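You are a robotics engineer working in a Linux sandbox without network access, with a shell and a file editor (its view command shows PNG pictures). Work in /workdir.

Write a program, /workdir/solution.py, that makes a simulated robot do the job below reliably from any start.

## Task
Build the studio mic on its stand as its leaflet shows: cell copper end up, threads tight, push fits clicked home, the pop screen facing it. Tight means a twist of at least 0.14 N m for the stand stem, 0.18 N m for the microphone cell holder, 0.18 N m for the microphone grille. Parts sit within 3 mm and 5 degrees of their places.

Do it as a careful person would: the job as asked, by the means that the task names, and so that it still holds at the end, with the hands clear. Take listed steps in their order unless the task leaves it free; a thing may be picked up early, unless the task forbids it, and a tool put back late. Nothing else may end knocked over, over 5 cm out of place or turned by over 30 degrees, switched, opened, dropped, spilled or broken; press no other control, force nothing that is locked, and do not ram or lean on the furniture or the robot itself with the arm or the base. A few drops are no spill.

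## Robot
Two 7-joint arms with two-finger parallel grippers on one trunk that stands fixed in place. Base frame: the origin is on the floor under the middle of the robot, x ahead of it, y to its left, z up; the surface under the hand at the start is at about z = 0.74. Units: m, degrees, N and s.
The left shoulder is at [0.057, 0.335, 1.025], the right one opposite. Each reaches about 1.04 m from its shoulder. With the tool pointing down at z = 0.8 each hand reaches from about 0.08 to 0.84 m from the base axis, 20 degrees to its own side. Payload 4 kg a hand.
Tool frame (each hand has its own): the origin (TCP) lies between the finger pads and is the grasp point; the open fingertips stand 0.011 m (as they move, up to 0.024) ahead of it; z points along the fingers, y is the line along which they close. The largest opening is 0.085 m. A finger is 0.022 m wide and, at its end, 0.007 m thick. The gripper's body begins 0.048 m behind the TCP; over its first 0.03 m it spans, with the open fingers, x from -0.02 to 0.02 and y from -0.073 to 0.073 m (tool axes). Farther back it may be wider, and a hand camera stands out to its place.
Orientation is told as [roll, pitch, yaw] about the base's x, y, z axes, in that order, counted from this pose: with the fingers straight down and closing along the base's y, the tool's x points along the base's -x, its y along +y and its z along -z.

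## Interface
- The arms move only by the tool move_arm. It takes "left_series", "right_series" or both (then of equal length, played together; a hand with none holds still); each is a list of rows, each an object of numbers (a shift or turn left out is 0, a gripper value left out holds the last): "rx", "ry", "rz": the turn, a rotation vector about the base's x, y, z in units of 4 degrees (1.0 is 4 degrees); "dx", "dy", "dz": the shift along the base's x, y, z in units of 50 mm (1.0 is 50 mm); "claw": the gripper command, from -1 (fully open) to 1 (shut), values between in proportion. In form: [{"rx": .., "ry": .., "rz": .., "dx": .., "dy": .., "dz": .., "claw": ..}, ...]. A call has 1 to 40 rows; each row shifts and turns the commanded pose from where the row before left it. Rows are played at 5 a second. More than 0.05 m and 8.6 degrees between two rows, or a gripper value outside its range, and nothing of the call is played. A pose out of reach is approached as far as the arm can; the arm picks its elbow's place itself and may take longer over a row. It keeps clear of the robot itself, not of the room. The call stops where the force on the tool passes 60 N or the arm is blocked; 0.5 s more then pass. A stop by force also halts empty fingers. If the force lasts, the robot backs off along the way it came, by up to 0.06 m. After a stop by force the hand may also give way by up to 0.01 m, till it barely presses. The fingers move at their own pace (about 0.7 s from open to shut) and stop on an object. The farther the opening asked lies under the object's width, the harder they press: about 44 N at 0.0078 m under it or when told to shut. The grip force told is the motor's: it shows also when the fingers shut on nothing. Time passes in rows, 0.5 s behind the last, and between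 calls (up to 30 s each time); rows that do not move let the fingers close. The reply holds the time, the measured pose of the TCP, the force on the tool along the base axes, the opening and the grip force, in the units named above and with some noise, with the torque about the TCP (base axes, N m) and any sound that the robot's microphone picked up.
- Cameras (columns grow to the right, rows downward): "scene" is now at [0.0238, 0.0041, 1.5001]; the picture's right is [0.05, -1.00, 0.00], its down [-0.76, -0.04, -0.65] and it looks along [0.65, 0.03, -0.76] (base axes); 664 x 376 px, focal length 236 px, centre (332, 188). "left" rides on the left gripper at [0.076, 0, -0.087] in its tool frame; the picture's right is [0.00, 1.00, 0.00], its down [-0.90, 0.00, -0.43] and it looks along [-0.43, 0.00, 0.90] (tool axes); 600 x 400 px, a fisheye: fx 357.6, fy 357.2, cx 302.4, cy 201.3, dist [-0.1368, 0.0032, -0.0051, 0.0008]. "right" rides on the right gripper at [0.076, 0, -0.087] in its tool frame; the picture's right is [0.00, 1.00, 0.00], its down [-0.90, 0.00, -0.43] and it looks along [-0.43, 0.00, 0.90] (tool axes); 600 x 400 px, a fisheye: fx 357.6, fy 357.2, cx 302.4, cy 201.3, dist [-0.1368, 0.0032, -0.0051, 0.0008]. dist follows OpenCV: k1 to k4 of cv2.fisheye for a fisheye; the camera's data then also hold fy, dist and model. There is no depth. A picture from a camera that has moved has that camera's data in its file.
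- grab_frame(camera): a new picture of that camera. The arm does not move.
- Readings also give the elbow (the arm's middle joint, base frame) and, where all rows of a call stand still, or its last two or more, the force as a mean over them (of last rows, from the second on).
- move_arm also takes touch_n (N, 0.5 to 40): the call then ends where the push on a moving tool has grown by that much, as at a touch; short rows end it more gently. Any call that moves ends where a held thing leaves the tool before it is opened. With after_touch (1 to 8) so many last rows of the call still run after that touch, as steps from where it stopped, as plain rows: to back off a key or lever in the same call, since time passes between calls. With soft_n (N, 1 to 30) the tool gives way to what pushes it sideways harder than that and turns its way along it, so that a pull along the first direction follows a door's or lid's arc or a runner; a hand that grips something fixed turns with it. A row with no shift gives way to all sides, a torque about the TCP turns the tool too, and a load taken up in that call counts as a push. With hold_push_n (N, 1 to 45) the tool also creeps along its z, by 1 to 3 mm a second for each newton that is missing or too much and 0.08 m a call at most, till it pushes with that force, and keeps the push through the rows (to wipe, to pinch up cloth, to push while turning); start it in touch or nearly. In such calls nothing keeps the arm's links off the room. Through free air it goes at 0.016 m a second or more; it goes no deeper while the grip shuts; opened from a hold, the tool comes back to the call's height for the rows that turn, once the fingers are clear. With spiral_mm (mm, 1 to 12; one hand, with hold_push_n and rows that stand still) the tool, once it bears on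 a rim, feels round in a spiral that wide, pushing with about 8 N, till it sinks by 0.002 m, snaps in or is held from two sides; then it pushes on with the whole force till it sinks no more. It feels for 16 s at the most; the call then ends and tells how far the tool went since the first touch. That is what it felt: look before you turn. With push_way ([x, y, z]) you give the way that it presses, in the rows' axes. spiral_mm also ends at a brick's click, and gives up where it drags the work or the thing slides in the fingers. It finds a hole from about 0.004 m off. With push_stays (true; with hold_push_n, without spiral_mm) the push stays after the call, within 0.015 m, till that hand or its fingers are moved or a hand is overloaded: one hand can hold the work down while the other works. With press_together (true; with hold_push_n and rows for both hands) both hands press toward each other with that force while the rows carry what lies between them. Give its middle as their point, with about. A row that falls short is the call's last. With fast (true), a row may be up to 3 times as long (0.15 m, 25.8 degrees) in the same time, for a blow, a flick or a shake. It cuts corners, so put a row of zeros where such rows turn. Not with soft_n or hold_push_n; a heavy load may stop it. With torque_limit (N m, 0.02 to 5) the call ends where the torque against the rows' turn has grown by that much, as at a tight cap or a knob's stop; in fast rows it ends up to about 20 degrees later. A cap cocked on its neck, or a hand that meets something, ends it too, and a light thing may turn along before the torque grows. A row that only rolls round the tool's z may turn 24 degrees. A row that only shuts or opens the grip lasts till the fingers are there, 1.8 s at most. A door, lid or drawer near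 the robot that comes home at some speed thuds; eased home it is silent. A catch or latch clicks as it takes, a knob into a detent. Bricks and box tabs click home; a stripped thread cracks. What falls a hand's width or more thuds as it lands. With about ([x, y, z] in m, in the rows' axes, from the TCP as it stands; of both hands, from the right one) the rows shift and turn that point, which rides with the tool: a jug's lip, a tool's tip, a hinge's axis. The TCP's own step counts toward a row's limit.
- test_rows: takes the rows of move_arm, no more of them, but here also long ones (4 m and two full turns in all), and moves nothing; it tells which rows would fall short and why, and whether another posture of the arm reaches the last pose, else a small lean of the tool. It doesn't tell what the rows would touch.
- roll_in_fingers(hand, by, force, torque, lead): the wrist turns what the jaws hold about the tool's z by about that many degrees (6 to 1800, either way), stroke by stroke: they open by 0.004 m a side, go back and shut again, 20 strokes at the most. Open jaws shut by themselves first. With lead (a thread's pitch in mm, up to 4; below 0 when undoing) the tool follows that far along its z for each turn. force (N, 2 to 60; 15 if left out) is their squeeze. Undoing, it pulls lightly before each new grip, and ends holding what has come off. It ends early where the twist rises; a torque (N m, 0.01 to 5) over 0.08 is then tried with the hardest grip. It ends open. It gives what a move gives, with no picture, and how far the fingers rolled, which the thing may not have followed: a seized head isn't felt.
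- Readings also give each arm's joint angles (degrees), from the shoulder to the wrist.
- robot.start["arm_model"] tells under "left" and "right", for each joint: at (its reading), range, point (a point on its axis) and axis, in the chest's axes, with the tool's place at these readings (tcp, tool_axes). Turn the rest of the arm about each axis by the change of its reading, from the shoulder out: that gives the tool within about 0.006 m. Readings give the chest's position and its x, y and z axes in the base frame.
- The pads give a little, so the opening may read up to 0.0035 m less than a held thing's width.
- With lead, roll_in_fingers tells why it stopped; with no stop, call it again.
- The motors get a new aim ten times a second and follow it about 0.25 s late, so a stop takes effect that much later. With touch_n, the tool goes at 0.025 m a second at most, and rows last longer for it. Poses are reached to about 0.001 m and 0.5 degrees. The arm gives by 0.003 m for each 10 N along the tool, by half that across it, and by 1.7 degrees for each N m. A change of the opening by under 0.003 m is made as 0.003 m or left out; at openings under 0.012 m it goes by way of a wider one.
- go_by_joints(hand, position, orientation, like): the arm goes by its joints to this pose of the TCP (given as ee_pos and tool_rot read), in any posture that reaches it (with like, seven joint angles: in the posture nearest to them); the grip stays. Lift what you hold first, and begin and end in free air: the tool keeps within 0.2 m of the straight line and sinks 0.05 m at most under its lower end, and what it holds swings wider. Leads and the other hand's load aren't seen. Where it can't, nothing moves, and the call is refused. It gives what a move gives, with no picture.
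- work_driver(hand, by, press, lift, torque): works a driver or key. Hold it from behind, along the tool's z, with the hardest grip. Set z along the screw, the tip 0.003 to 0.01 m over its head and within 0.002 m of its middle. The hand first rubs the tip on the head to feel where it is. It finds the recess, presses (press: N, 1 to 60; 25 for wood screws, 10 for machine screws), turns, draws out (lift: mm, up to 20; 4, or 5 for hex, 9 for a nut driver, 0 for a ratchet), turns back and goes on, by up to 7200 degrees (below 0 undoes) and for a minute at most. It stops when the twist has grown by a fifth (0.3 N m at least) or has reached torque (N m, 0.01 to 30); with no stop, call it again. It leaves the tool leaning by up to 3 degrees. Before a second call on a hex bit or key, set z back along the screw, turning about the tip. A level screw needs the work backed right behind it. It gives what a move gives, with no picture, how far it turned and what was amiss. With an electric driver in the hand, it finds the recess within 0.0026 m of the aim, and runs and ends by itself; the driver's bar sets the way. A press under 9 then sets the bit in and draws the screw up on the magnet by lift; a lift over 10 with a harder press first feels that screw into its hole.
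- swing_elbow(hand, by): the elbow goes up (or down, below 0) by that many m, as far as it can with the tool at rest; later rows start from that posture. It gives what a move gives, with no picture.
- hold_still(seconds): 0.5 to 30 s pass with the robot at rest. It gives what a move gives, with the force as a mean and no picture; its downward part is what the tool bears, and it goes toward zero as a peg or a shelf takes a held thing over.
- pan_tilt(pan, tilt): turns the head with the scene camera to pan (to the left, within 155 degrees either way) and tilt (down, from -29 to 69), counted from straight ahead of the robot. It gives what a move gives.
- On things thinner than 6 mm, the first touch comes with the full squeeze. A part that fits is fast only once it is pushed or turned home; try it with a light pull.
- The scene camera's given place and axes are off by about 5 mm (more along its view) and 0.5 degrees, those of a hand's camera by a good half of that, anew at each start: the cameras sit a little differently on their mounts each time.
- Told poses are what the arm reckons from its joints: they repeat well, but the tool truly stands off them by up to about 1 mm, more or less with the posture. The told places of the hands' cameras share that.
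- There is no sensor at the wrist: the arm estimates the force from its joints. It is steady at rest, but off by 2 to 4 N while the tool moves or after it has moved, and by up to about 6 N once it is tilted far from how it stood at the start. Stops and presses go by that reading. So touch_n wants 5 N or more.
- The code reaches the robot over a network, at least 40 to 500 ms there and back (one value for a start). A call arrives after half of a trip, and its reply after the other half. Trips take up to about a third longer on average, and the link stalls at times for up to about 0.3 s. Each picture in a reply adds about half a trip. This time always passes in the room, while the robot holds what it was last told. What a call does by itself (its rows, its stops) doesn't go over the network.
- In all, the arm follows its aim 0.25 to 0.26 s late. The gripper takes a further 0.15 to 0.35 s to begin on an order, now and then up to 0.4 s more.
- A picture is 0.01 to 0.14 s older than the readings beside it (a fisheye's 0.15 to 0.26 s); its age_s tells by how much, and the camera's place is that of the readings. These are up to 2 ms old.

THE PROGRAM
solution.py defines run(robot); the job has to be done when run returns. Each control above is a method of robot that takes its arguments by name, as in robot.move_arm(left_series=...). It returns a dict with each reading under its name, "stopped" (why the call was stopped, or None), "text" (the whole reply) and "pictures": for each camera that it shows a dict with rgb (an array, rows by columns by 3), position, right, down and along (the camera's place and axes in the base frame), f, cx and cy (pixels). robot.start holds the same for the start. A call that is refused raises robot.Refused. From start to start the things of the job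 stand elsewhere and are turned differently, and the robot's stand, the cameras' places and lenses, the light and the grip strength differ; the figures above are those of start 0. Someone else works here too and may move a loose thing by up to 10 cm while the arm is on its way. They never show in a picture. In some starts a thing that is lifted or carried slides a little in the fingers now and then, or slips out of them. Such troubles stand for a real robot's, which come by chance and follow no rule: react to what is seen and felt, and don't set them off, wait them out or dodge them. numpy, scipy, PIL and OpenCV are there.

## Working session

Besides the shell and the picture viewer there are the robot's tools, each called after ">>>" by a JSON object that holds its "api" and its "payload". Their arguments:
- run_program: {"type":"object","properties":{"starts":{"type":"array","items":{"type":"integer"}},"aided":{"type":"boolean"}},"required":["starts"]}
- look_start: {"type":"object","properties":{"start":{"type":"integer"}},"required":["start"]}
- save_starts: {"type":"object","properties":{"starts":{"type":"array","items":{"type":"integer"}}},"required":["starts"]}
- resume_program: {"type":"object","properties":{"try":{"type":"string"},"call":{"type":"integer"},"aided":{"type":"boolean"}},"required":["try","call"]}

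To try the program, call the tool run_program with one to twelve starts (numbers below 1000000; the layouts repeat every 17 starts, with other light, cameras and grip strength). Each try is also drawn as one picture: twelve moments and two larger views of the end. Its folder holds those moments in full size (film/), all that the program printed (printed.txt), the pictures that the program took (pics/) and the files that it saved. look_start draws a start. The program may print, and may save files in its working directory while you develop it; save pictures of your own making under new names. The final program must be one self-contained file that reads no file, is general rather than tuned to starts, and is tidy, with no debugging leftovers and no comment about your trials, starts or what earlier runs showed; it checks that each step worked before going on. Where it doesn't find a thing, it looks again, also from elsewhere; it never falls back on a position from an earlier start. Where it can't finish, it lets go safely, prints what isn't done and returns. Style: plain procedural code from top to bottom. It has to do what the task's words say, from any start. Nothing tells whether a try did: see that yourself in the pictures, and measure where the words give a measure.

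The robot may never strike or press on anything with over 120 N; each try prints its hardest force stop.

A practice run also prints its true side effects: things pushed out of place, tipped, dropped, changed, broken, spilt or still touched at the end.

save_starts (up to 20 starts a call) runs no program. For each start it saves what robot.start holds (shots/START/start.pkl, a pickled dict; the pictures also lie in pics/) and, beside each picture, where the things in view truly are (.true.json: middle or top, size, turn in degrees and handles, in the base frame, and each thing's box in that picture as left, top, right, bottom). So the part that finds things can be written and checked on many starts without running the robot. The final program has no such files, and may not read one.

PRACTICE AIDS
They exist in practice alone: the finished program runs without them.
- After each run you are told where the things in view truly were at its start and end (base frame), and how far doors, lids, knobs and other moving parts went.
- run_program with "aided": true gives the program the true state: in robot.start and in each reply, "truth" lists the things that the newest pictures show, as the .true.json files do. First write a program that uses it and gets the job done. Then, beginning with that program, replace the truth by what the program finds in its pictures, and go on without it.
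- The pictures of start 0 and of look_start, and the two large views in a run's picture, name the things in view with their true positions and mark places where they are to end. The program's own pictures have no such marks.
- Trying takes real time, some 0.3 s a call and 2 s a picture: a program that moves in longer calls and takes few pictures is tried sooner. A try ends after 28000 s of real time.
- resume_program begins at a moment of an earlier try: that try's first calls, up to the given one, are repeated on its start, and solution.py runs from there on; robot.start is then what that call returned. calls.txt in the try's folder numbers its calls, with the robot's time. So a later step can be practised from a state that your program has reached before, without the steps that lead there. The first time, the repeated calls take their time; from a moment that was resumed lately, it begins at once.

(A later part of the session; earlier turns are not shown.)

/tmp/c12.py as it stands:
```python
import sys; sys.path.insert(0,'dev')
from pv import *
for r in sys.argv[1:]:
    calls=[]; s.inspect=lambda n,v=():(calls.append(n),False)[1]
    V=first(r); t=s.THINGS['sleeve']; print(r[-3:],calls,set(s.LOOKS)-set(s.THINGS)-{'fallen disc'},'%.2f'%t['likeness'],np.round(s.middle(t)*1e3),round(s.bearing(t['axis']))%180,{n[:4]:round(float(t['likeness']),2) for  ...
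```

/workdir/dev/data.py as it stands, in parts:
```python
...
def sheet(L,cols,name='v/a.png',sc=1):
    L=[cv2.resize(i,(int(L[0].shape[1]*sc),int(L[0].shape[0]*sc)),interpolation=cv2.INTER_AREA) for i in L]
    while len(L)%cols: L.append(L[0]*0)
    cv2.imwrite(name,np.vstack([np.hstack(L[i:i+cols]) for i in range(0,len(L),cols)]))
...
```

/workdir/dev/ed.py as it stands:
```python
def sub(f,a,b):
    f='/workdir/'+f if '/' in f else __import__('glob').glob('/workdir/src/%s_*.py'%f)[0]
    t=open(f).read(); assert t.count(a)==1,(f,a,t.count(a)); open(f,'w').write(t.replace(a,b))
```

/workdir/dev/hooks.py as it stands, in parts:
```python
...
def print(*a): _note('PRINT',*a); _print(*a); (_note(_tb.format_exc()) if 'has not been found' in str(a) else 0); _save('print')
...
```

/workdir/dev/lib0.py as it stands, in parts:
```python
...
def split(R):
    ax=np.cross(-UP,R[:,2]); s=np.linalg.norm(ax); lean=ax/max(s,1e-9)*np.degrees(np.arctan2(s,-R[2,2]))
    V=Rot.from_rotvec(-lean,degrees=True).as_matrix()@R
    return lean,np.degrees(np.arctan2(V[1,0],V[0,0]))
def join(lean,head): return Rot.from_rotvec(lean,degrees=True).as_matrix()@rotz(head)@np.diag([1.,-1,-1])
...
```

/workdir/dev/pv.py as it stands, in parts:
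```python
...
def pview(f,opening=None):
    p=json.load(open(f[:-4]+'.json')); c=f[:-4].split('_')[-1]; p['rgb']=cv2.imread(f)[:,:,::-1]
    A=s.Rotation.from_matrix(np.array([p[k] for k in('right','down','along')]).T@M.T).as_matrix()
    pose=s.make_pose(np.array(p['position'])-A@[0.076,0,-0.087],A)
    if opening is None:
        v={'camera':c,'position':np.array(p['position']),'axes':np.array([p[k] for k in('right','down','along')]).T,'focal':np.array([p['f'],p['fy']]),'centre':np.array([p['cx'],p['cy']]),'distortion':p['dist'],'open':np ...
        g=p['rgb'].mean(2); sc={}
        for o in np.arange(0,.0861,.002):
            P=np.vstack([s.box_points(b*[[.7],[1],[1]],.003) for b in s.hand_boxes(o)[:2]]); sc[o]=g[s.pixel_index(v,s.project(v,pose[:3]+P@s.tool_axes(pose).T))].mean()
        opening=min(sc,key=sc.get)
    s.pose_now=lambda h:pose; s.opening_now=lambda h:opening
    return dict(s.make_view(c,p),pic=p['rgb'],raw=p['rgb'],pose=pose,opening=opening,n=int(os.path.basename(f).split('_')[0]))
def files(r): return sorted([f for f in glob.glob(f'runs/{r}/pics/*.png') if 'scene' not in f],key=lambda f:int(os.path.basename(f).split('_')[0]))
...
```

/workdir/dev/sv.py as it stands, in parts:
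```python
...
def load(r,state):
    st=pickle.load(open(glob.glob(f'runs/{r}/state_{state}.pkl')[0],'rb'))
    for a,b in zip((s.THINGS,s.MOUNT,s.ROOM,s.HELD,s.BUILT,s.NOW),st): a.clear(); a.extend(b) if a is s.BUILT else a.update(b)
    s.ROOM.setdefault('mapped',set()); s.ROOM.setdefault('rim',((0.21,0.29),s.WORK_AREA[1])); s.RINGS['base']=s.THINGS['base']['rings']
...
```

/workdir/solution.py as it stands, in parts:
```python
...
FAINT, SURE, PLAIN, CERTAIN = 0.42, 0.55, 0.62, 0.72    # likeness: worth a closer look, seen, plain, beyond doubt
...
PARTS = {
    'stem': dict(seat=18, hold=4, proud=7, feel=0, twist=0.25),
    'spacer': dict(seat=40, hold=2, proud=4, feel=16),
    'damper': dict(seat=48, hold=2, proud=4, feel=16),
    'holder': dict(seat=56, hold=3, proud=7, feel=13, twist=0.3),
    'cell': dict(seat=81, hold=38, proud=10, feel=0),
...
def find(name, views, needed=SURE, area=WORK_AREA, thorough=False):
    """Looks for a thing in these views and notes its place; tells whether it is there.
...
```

View /workdir/v/a.png

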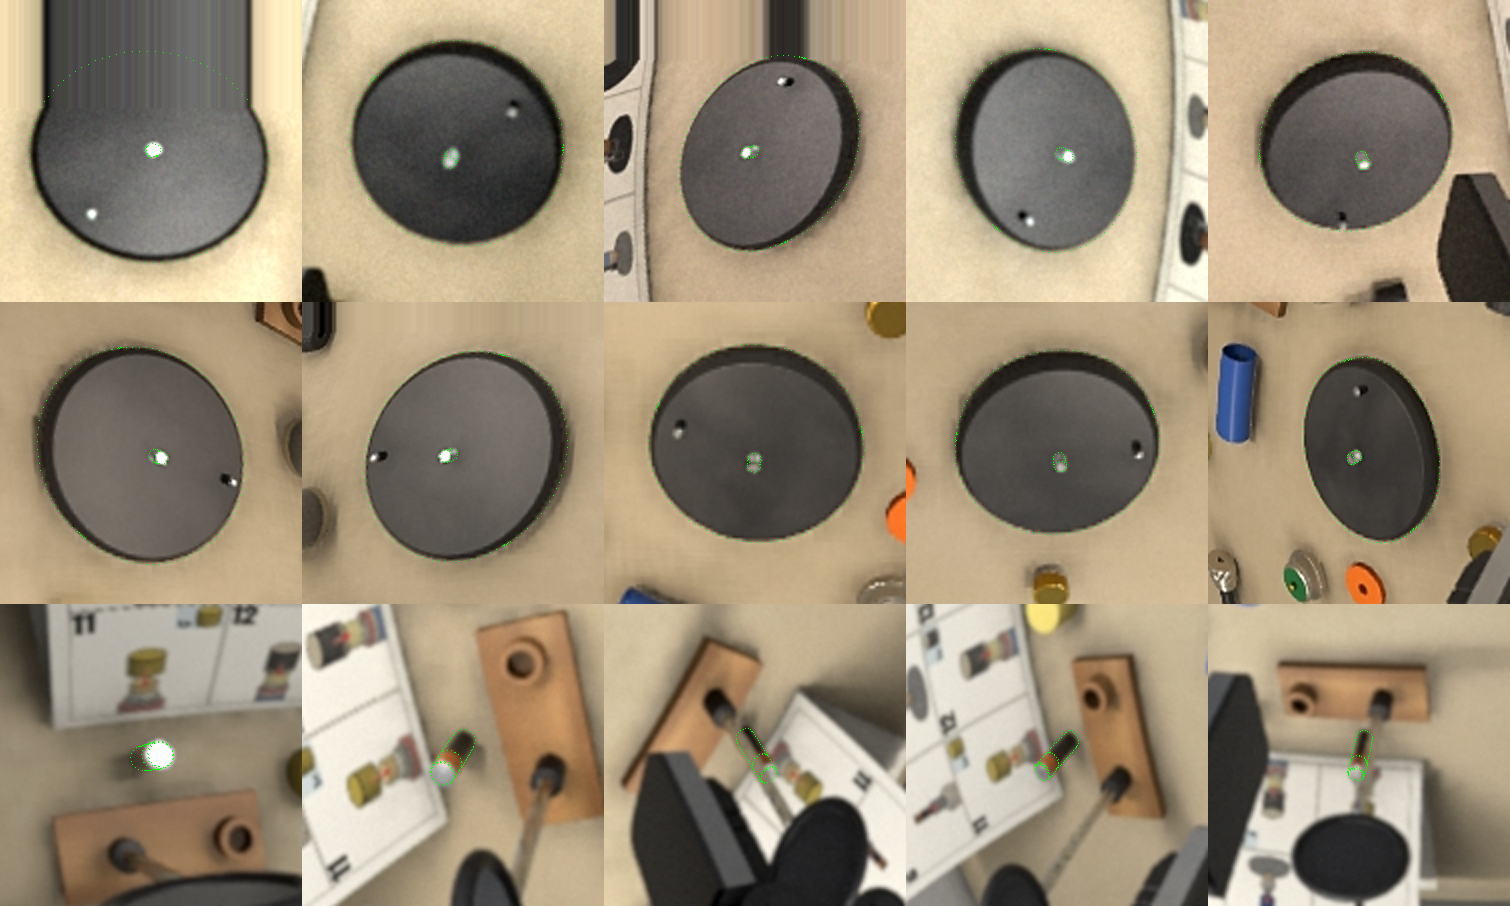

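```bash
cd /workdir; PYTHONPATH=dev python3 - <<'E'
from ed import sub
sub('g',"if not find(name, views, PLAIN if name in PARTS else SURE) and name == 'base':","if not find(name, views, {'base': FAINT, 'disc': SURE}.get(name, PLAIN)) and name == 'base':")
E
cat src/*.py > solution.py; python3 -c "import solution"; awk 'length>120' solution.py; python3 /tmp/c12.py 086_start199; sed -n '/^def inspect/,/^def confirm/p' solution.py
```

```text
199 [] set() 0.83 [ 507. -255.  761.] 24 {'base': 0.57}
def inspect(name, views=()):
    """Looks at a part from close by and from three sides, and finds anew how it rests; tells whether it is there."""
    centre, views = middle(THINGS[name]), list(views)
    for roll in () if HELD else (-100, 0, 100):
        options = [dict(hand=hand, pose=np.r_[centre + UP * height, 0, 0, bearing(centre - SHOULDER[hand]) + turn],
                        opening=0.085, rise=MM,
                        cost=12 * height + abs(turn - roll) / 40 + 5 * length(pose_now(hand)[:3] - centre))
                   for hand in SIDE for height in (0.09, 0.13, 0.18, 0.24) for turn in range(roll - 40, roll + 41, 20)]
        best = easiest(options, ())
        if best:
            set_opening(best['hand'], best['opening'])
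            travel(best['hand'], best['pose'])
            views.append(look(best['hand']))
    needed = FAINT if THINGS.pop(name).get('likeness', 1) > SURE else SURE
    return views and find(name, views, needed, np.add.outer(centre[:2], [-0.05, 0.05]), thorough=True)


def survey(views=()):
    """Finds the base and all loose parts. The first survey also maps the room and calibrates the cameras."""
    first, views = not THINGS, [*views, *tour()]
    away = {*BUILT, 'fallen disc', 'disc' if HELD.get('name') == 'screen' else HELD.get('name')}
    noted = THINGS.keys() - {NOW.pop('missed', None)}
    lost = [name for name in LOOKS if name not in away and not (name in noted and confirm(name, views))]
    for name in set(lost) - {'base'}:
        THINGS.pop(name, None)
    for name in lost:
        if not find(name, views, {'base': FAINT, 'disc': SURE}.get(name, PLAIN)) and name == 'base':
            raise RuntimeError('the base is not to be seen')
        if first and name in ('base', 'liner', 'grille'):
            on_table = [THINGS[key] for key in THINGS if key != 'disc']
            fit(on_table, views, STANDING, (10, 6, 4, 3, 2, 1.5), calibrate=True)
        if first and name == 'base':
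            map_room(views)
            unmap('base')
    NOW['pin'] = find_pin(views) or NOW['pin']
    if HELD.get('name') != 'screen':
        find_screen(views)
    for name in lost:
        for area in (WORK_AREA, ROOM['rim']) if name in PARTS else ():
            if ((name in THINGS or find(name, views, FAINT, area, thorough=True))
                    and (THINGS[name]['likeness'] > (SURE if first else CERTAIN) or inspect(name, views))):
                break
        if name in THINGS and name in ROOM['mapped']:
            unmap(name)


def confirm(name, views, others=()):
```

>>> {"api": "run_program", "payload": {"starts": [213,214,217,218,219,215]}}

```text
start 213: the program ran to its end; ended at 2222 s after 1267 calls; force stops 0; side effects: none; picture: runs/087_start213/film.png
truly, at the start (base frame, m): microphone stand base middle [0.633, -0.026, 0.755], turned -1.0 degrees; brass spacer middle [0.46, 0.22, 0.744], turned 22.0 degrees; orange rubber damper middle [0.498, -0.276, 0.744], turned -159.0 degrees; copper-topped cell middle [0.491, 0.274, 0.765], turned 49.0 degrees; red trim ring middle [0.399, 0.209, 0.744], turned 169.0 degrees; yellow foam liner middle [0.46, -0.105, 0.754], turned -75.0 degrees; stand stem middle [0.487, 0.151, 0.753], turned 92.0 degrees; microphone cell holder middle [0.513, 0.028, 0.761], turned 121.0 degrees; blue microphone sleeve middle [0.411, 0.003, 0.761], turned -97.0 degrees; microphone preamplifier middle [0.592, 0.193, 0.759], turned -7.0 degrees; microphone capsule middle [0.661, -0.262, 0.751], turned -111.0 degrees; microphone grille middle [0.681, -0.132, 0.763], turned -80.0 degrees; pop screen middle [0.707, 0.227, 0.855], turned -94.0 degrees; peg board middle [0.705, 0.202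, 0.754], turned -94.0 degrees
truly, at the end (base frame, m): microphone stand base middle [0.6, 0.013, 0.755], turned -6.0 degrees; brass spacer middle [0.6, 0.012, 0.784], turned -29.0 degrees; red trim ring middle [0.6, 0.013, 0.89], turned 0.0 degrees; stand stem middle [0.6, 0.013, 0.782], turned 44.0 degrees; microphone cell holder middle [0.6, 0.013, 0.826], turned 19.0 degrees; blue microphone sleeve middle [0.6, 0.013, 0.847], turned -75.0 degrees; microphone preamplifier middle [0.6, 0.013, 0.893], turned -107.0 degrees; microphone grille middle [0.6, 0.013, 0.918], turned -112.0 degrees; pop screen middle [0.595, -0.033, 0.861], turned 174.0 degrees; brass thumb nut middle [0.595, -0.463, 0.895], turned -90.0 degrees; valve guard middle [0.595, -0.56, 0.881], turned -90.0 degrees; valve middle [0.595, -0.51, 0.828], turned -90.0 degrees; valve middle [0.595, -0.56, 0.828], turned -90.0 degrees; brass thumb nut middle [0.595, -0.657, 0.895], turned -90.0 degrees; valve middle [0.595, -0.61, 0.828], turned -90.0 degrees; valve amplifier volume knob middle [0.55, -0.648, 0.767], turned to 0.0 degrees (shut -135.0, open 135.0)
truly, parts that move: valve amplifier volume knob turns from -135 (shut) to 135 (open) degrees: 0 at the start, 0 to 0 on the way, 0 at the end
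base: it slipped out of the fingers
holder: no hand gets round the holder
holder: no hand gets round the holder
holder: no hand gets round the holder
holder: no hand gets round the holder
holder: the liner is no longer where it was
the microphone is built

start 214: the program ran to its end; ended at 3078 s after 1679 calls; force stops 0; side effects: none; picture: runs/087_start214/film.png
truly, at the start (base frame, m): microphone stand base middle [0.608, 0.027, 0.755], turned -95.0 degrees; brass spacer middle [0.461, 0.144, 0.744], turned -68.0 degrees; orange rubber damper middle [0.666, -0.121, 0.744], turned -103.0 degrees; copper-topped cell middle [0.534, 0.257, 0.765], turned 159.0 degrees; red trim ring middle [0.453, 0.316, 0.744], turned 145.0 degrees; yellow foam liner middle [0.642, -0.209, 0.754], turned -72.0 degrees; stand stem middle [0.49, -0.28, 0.753], turned -93.0 degrees; microphone cell holder middle [0.42, -0.069, 0.761], turned -163.0 degrees; blue microphone sleeve middle [0.769, -0.246, 0.761], turned -147.0 degrees; microphone preamplifier middle [0.618, 0.166, 0.759], turned -42.0 degrees; microphone capsule middle [0.533, -0.086, 0.751], turned 149.0 degrees; microphone grille middle [0.464, -0.161, 0.763], turned -56.0 degrees; pop screen middle [0.73, 0.156, 0.855], turned -95.0 degrees; brass thumb nut middle [0.595, -0.463, 0.895], turned -90.0 degrees
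truly, at the end (base frame, m): microphone stand base middle [0.608, 0.026, 0.755], turned -96.0 degrees; stand stem middle [0.608, 0.026, 0.782], turned -153.0 degrees; microphone cell holder middle [0.608, 0.026, 0.826], turned 17.0 degrees; blue microphone sleeve middle [0.608, 0.026, 0.847], turned -64.0 degrees; microphone grille middle [0.608, 0.026, 0.918], turned 39.0 degrees; pop screen middle [0.562, 0.031, 0.861], turned 85.0 degrees; brass thumb nut middle [0.595, -0.463, 0.895], turned -90.0 degrees; valve guard middle [0.595, -0.56, 0.881], turned -90.0 degrees; valve middle [0.595, -0.51, 0.828], turned -90.0 degrees; valve middle [0.595, -0.56, 0.828], turned -90.0 degrees; brass thumb nut middle [0.595, -0.657, 0.895], turned -90.0 degrees; valve middle [0.595, -0.61, 0.828], turned -90.0 degrees; valve amplifier volume knob middle [0.55, -0.648, 0.767], turned to 0.0 degrees (shut -135.0, open 135.0); valve amplifier middle [0.627, -0.56, 0.82], turned -90.0 degrees
truly, parts that move: valve amplifier volume knob turns from -135 (shut) to 135 (open) degrees: 0 at the start, 0 to 0 on the way, 0 at the end
stem: the fingers did not get hold of the stem
stem: it slipped out of the fingers
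a push fit has popped under the grille
a push fit has popped under the grille
screen: the left hand fell short of its aim
screen: the left hand fell short of its aim
screen: it slipped out of the fingers
screen: the 'screen' has not been found
screen: the 'screen' has not been found
screen: the 'screen' has not been found
screen: the 'screen' has not been found
screen: the 'screen' has not been found
the microphone is built

start 217: the program ran to its end; ended at 2157 s after 1144 calls; force stops 0; side effects: none; picture: runs/087_start217/film.png
truly, at the start (base frame, m): microphone stand base middle [0.618, 0.021, 0.755], turned -94.0 degrees; brass spacer middle [0.384, 0.22, 0.744], turned 0.0 degrees; orange rubber damper middle [0.591, -0.244, 0.744], turned 159.0 degrees; copper-topped cell middle [0.546, -0.076, 0.765], turned 127.0 degrees; red trim ring middle [0.76, 0.306, 0.744], turned 31.0 degrees; yellow foam liner middle [0.701, -0.144, 0.754], turned -69.0 degrees; stand stem middle [0.55, -0.135, 0.753], turned -170.0 degrees; microphone cell holder middle [0.462, -0.041, 0.761], turned -40.0 degrees; blue microphone sleeve middle [0.396, -0.181, 0.761], turned -133.0 degrees; microphone preamplifier middle [0.536, 0.214, 0.759], turned 153.0 degrees; microphone capsule middle [0.718, -0.03, 0.751], turned 156.0 degrees; microphone grille middle [0.623, -0.118, 0.763], turned -118.0 degrees; pop screen middle [0.658, 0.204, 0.855], turned -100.0 degrees; peg board middle [0.654, 0.18, 0.754], turned -100.0 degrees; brass thumb nut middle [0.595, -0.463, 0.895], turned -90.0 degrees
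truly, at the end (base frame, m): microphone stand base middle [0.606, 0.012, 0.755], turned -95.0 degrees; red trim ring middle [0.606, 0.012, 0.89], turned 137.0 degrees; stand stem middle [0.606, 0.012, 0.782], turned 36.0 degrees; microphone cell holder middle [0.606, 0.012, 0.826], turned 135.0 degrees; blue microphone sleeve middle [0.606, 0.012, 0.847], turned -49.0 degrees; microphone preamplifier middle [0.606, 0.012, 0.893], turned 88.0 degrees; microphone grille middle [0.606, 0.012, 0.918], turned -156.0 degrees; pop screen middle [0.56, 0.016, 0.861], turned 85.0 degrees; brass thumb nut middle [0.595, -0.463, 0.895], turned -90.0 degrees; valve guard middle [0.595, -0.56, 0.881], turned -90.0 degrees; valve middle [0.595, -0.51, 0.828], turned -90.0 degrees; valve middle [0.595, -0.56, 0.828], turned -90.0 degrees; brass thumb nut middle [0.595, -0.657, 0.895], turned -90.0 degrees; valve middle [0.595, -0.61, 0.828], turned -90.0 degrees; valve amplifier volume knob middle [0.55, -0.648, 0.767], turned to 0.0 degrees (shut -135.0, open 135.0); valve amplifier middle [0.627, -0.56, 0.82], turned -90.0 degrees
truly, parts that move: valve amplifier volume knob turns from -135 (shut) to 135 (open) degrees: 0 at the start, 0 to 0 on the way, 0 at the end
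spacer: it slipped out of the fingers
holder: the holder is not where it was
sleeve: it slipped out of the fingers
the microphone is built

start 218: the program ran to its end; ended at 1654 s after 865 calls; force stops 0; side effects: none; picture: runs/087_start218/film.png
truly, at the start (base frame, m): microphone stand base middle [0.637, 0.02, 0.755], turned -90.0 degrees; brass spacer middle [0.682, -0.079, 0.744], turned -43.0 degrees; orange rubber damper middle [0.526, -0.092, 0.744], turned -84.0 degrees; copper-topped cell middle [0.753, -0.028, 0.765], turned 56.0 degrees; red trim ring middle [0.733, 0.208, 0.744], turned -174.0 degrees; yellow foam liner middle [0.567, -0.289, 0.754], turned 7.0 degrees; stand stem middle [0.684, -0.159, 0.753], turned 170.0 degrees; microphone cell holder middle [0.337, 0.087, 0.761], turned 1.0 degrees; blue microphone sleeve middle [0.564, -0.183, 0.761], turned 147.0 degrees; microphone preamplifier middle [0.466, 0.104, 0.759], turned -88.0 degrees; microphone capsule middle [0.522, 0.065, 0.751], turned -3.0 degrees; microphone grille middle [0.718, -0.259, 0.763], turned 84.0 degrees; pop screen middle [0.628, 0.213, 0.855], turned -120.0 degrees; brass thumb nut middle [0.595, -0.463, 0.895], turned -90.0 degrees; peg board middle [0.616, 0.191, 0.754], turned -120.0 degrees; orange tray middle [0.677, -0.35, 0.754], turned -90.0 degrees
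truly, at the end (base frame, m): microphone stand base middle [0.604, 0.019, 0.755], turned -90.0 degrees; red trim ring middle [0.604, 0.019, 0.89], turned -59.0 degrees; stand stem middle [0.604, 0.019, 0.782], turned -28.0 degrees; microphone cell holder middle [0.604, 0.019, 0.826], turned 165.0 degrees; blue microphone sleeve middle [0.604, 0.019, 0.847], turned -153.0 degrees; microphone preamplifier middle [0.604, 0.019, 0.893], turned 168.0 degrees; microphone grille middle [0.604, 0.019, 0.918], turned 26.0 degrees; pop screen middle [0.558, 0.019, 0.861], turned -89.0 degrees; brass thumb nut middle [0.595, -0.463, 0.895], turned -90.0 degrees; valve guard middle [0.595, -0.56, 0.881], turned -90.0 degrees; valve middle [0.595, -0.51, 0.828], turned -90.0 degrees; valve middle [0.595, -0.56, 0.828], turned -90.0 degrees; brass thumb nut middle [0.595, -0.657, 0.895], turned -90.0 degrees; valve middle [0.595, -0.61, 0.828], turned -90.0 degrees; valve amplifier volume knob middle [0.55, -0.648, 0.767], turned to 0.0 degrees (shut -135.0, open 135.0); valve amplifier middle [0.627, -0.56, 0.82], turned -90.0 degrees
truly, parts that move: valve amplifier volume knob turns from -135 (shut) to 135 (open) degrees: 0 at the start, 0 to 0 on the way, 0 at the end
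the microphone is built

start 219: the program ran to its end; ended at 1715 s after 901 calls; force stops 0; side effects: none; picture: runs/087_start219/film.png
truly, at the start (base frame, m): microphone stand base middle [0.59, 0.06, 0.755], turned -13.0 degrees; brass spacer middle [0.471, 0.09, 0.744], turned -51.0 degrees; orange rubber damper middle [0.534, -0.174, 0.744], turned -98.0 degrees; copper-topped cell middle [0.607, -0.117, 0.747], turned -71.0 degrees; red trim ring middle [0.656, -0.101, 0.744], turned -128.0 degrees; yellow foam liner middle [0.446, 0.215, 0.754], turned 48.0 degrees; stand stem middle [0.625, -0.22, 0.753], turned 83.0 degrees; microphone cell holder middle [0.419, -0.012, 0.761], turned -109.0 degrees; blue microphone sleeve middle [0.737, 0.02, 0.761], turned -106.0 degrees; microphone preamplifier middle [0.612, 0.183, 0.759], turned 77.0 degrees; microphone capsule middle [0.716, -0.146, 0.751], turned 2.0 degrees; microphone grille middle [0.459, -0.243, 0.763], turned -66.0 degrees; pop screen middle [0.712, 0.248, 0.855], turned -97.0 degrees; brass thumb nut middle [0.595, -0.463, 0.895], turned -90.0 degrees
truly, at the end (base frame, m): microphone stand base middle [0.579, 0.051, 0.755], turned -15.0 degrees; brass spacer middle [0.578, 0.051, 0.784], turned -48.0 degrees; orange rubber damper middle [0.579, 0.051, 0.792], turned -82.0 degrees; red trim ring middle [0.579, 0.051, 0.89], turned 50.0 degrees; stand stem middle [0.579, 0.051, 0.782], turned -39.0 degrees; microphone cell holder middle [0.579, 0.051, 0.826], turned -94.0 degrees; blue microphone sleeve middle [0.579, 0.051, 0.847], turned 88.0 degrees; microphone preamplifier middle [0.579, 0.051, 0.893], turned -34.0 degrees; microphone grille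 middle [0.579, 0.051, 0.918], turned -96.0 degrees; pop screen middle [0.567, 0.007, 0.861], turned 166.0 degrees; brass thumb nut middle [0.595, -0.463, 0.895], turned -90.0 degrees; valve guard middle [0.595, -0.56, 0.881], turned -90.0 degrees; valve middle [0.595, -0.51, 0.828], turned -90.0 degrees; valve middle [0.595, -0.56, 0.828], turned -90.0 degrees; brass thumb nut middle [0.595, -0.657, 0.895], turned -90.0 degrees; valve middle [0.595, -0.61, 0.828], turned -90.0 degrees
holder: the hand met something on its way to the holder
the microphone is built

start 215: the program ran to its end; ended at 1780 s after 983 calls; force stops 0; side effects: none; picture: runs/087_start215/film.png
truly, at the start (base frame, m): microphone stand base middle [0.628, -0.008, 0.755], turned -83.0 degrees; brass spacer middle [0.484, 0.108, 0.744], turned 118.0 degrees; orange rubber damper middle [0.404, 0.008, 0.744], turned 67.0 degrees; copper-topped cell middle [0.757, 0.184, 0.765], turned -91.0 degrees; red trim ring middle [0.51, -0.122, 0.744], turned 118.0 degrees; yellow foam liner middle [0.738, 0.078, 0.754], turned 83.0 degrees; stand stem middle [0.658, -0.151, 0.753], turned 114.0 degrees; microphone cell holder middle [0.505, -0.017, 0.761], turned 7.0 degrees; blue microphone sleeve middle [0.577, 0.121, 0.761], turned -114.0 degrees; microphone preamplifier middle [0.465, 0.191, 0.759], turned -161.0 degrees; microphone capsule middle [0.712, -0.214, 0.751], turned -51.0 degrees; microphone grille middle [0.563, -0.288, 0.763], turned 11.0 degrees; pop screen middle [0.707, 0.205, 0.855], turned -90.0 degrees; peg board middle [0.707, 0.18, 0.754], turned -90.0 degrees; brass thumb nut middle [0.595, -0.463, 0.895], turned -90.0 degrees
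truly, at the end (base frame, m): microphone stand base middle [0.607, -0.011, 0.755], turned -84.0 degrees; red trim ring middle [0.607, -0.011, 0.89], turned -72.0 degrees; stand stem middle [0.607, -0.011, 0.782], turned 2.0 degrees; microphone cell holder middle [0.607, -0.011, 0.826], turned 40.0 degrees; blue microphone sleeve middle [0.607, -0.011, 0.847], turned 146.0 degrees; microphone preamplifier middle [0.607, -0.011, 0.893], turned 147.0 degrees; microphone grille middle [0.607, -0.011, 0.918], turned -26.0 degrees; pop screen middle [0.561, -0.016, 0.861], turned 95.0 degrees; brass thumb nut middle [0.595, -0.463, 0.895], turned -90.0 degrees; valve guard middle [0.595, -0.56, 0.881], turned -90.0 degrees; valve middle [0.595, -0.51, 0.828], turned -90.0 degrees; valve middle [0.595, -0.56, 0.828], turned -90.0 degrees; brass thumb nut middle [0.595, -0.657, 0.895], turned -90.0 degrees; valve middle [0.595, -0.61, 0.828], turned -90.0 degrees; valve amplifier volume knob middle [0.55, -0.648, 0.767], turned to 0.0 degrees (shut -135.0, open 135.0); valve amplifier middle [0.627, -0.56, 0.82], turned -90.0 degrees
truly, parts that move: valve amplifier volume knob turns from -135 (shut) to 135 (open) degrees: 0 at the start, 0 to 0 on the way, 0 at the end
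the microphone is built
```

```bash
cd /workdir; cp solution.py good_087.py.txt; cp -r src /tmp/src_087; python3 - <<'E'
import sys; sys.path.insert(0,'dev')
from pv import *
r='087_start214'
L=[(int(os.path.basename(f).split('_')[0]),json.load(open(f[:-4]+'.json'))['position'][2]) for f in files(r)]
L=[(n,z) for n,z in L if n>900]
print(' '.join('%d%s'%(n,'T' if z>1.1 else '') for n,z in L))
def im(n):
    i=cv2.imread(glob.glob(f'runs/{r}/pics/{n}_*.png')[0]); cv2.putText(i,str(n),(60,40),0,1.2,(0,255,0),3); return i
sheet([im(n) for n,z in L if z<=1.1][-16:],4,sc=.65)
E
```

```text
902 925 937 943 967 983 988 1013 1030 1036 1041 1049 1064 1070 1088 1105 1110 1138 1165 1189 1215T 1218T 1221T 1225T 1230T 1234T 1241T 1244T 1247T 1252T 1256T 1259T 1272T 1275T 1278T 1282T 1287T 1291T 1298T 1301T 1304T 1309T 1313T 1316T 1331T 1334T 1338T 1342T 1347T 1350T 1357T 1360T 1363T 1368T 1372T 1375T 1389T 1392T 1395T 1401T 1407T 1411T 1419T 1422T 1425T 1431T 1436T 1439T 1452T 1455T 1458T 1462T 1467T 1470T 1477T 1480T 1483T 1489T 1494T 1497T 1512T 1515T 1518T 1523T 1527T 1530T 1537T 1540T 1543T 1549T 1554T 1557T 1571T 1574T 1577T 1583T 1587T 1590T 1598T 1601T 1604T 1610T 1616T 1620T 1633T 1636T 1639T 1644T 1648T 1651T 1658T 1661T 1664T 1668T 1674T 1677T 1685 1704 1723 1738 1751
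```

View /workdir/v/a.png

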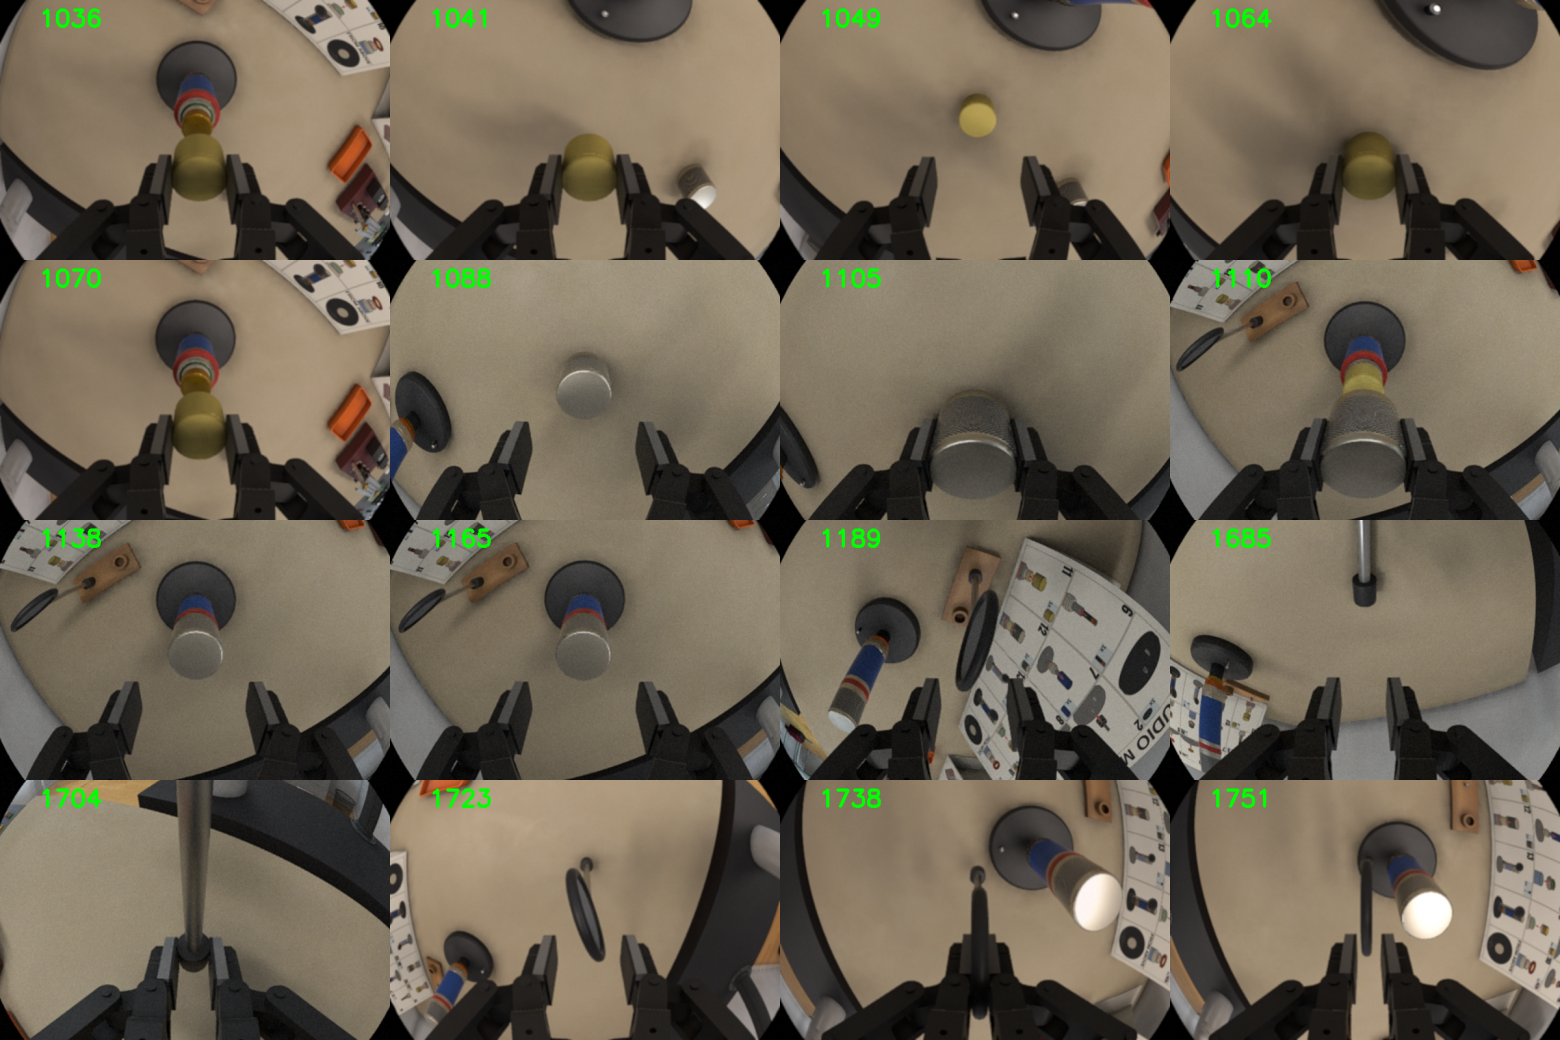

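```bash
cd /workdir && cat src/*.py | cmp - solution.py && cmp solution.py good_087.py.txt && wc -l solution.py && python3 -m py_compile solution.py && echo OK && ls runs | tail -12
```

```text
1868 solution.py
OK
086_start189
086_start192
086_start195
086_start198
086_start199
086_start203
087_start213
087_start214
087_start215
087_start217
087_start218
087_start219
```

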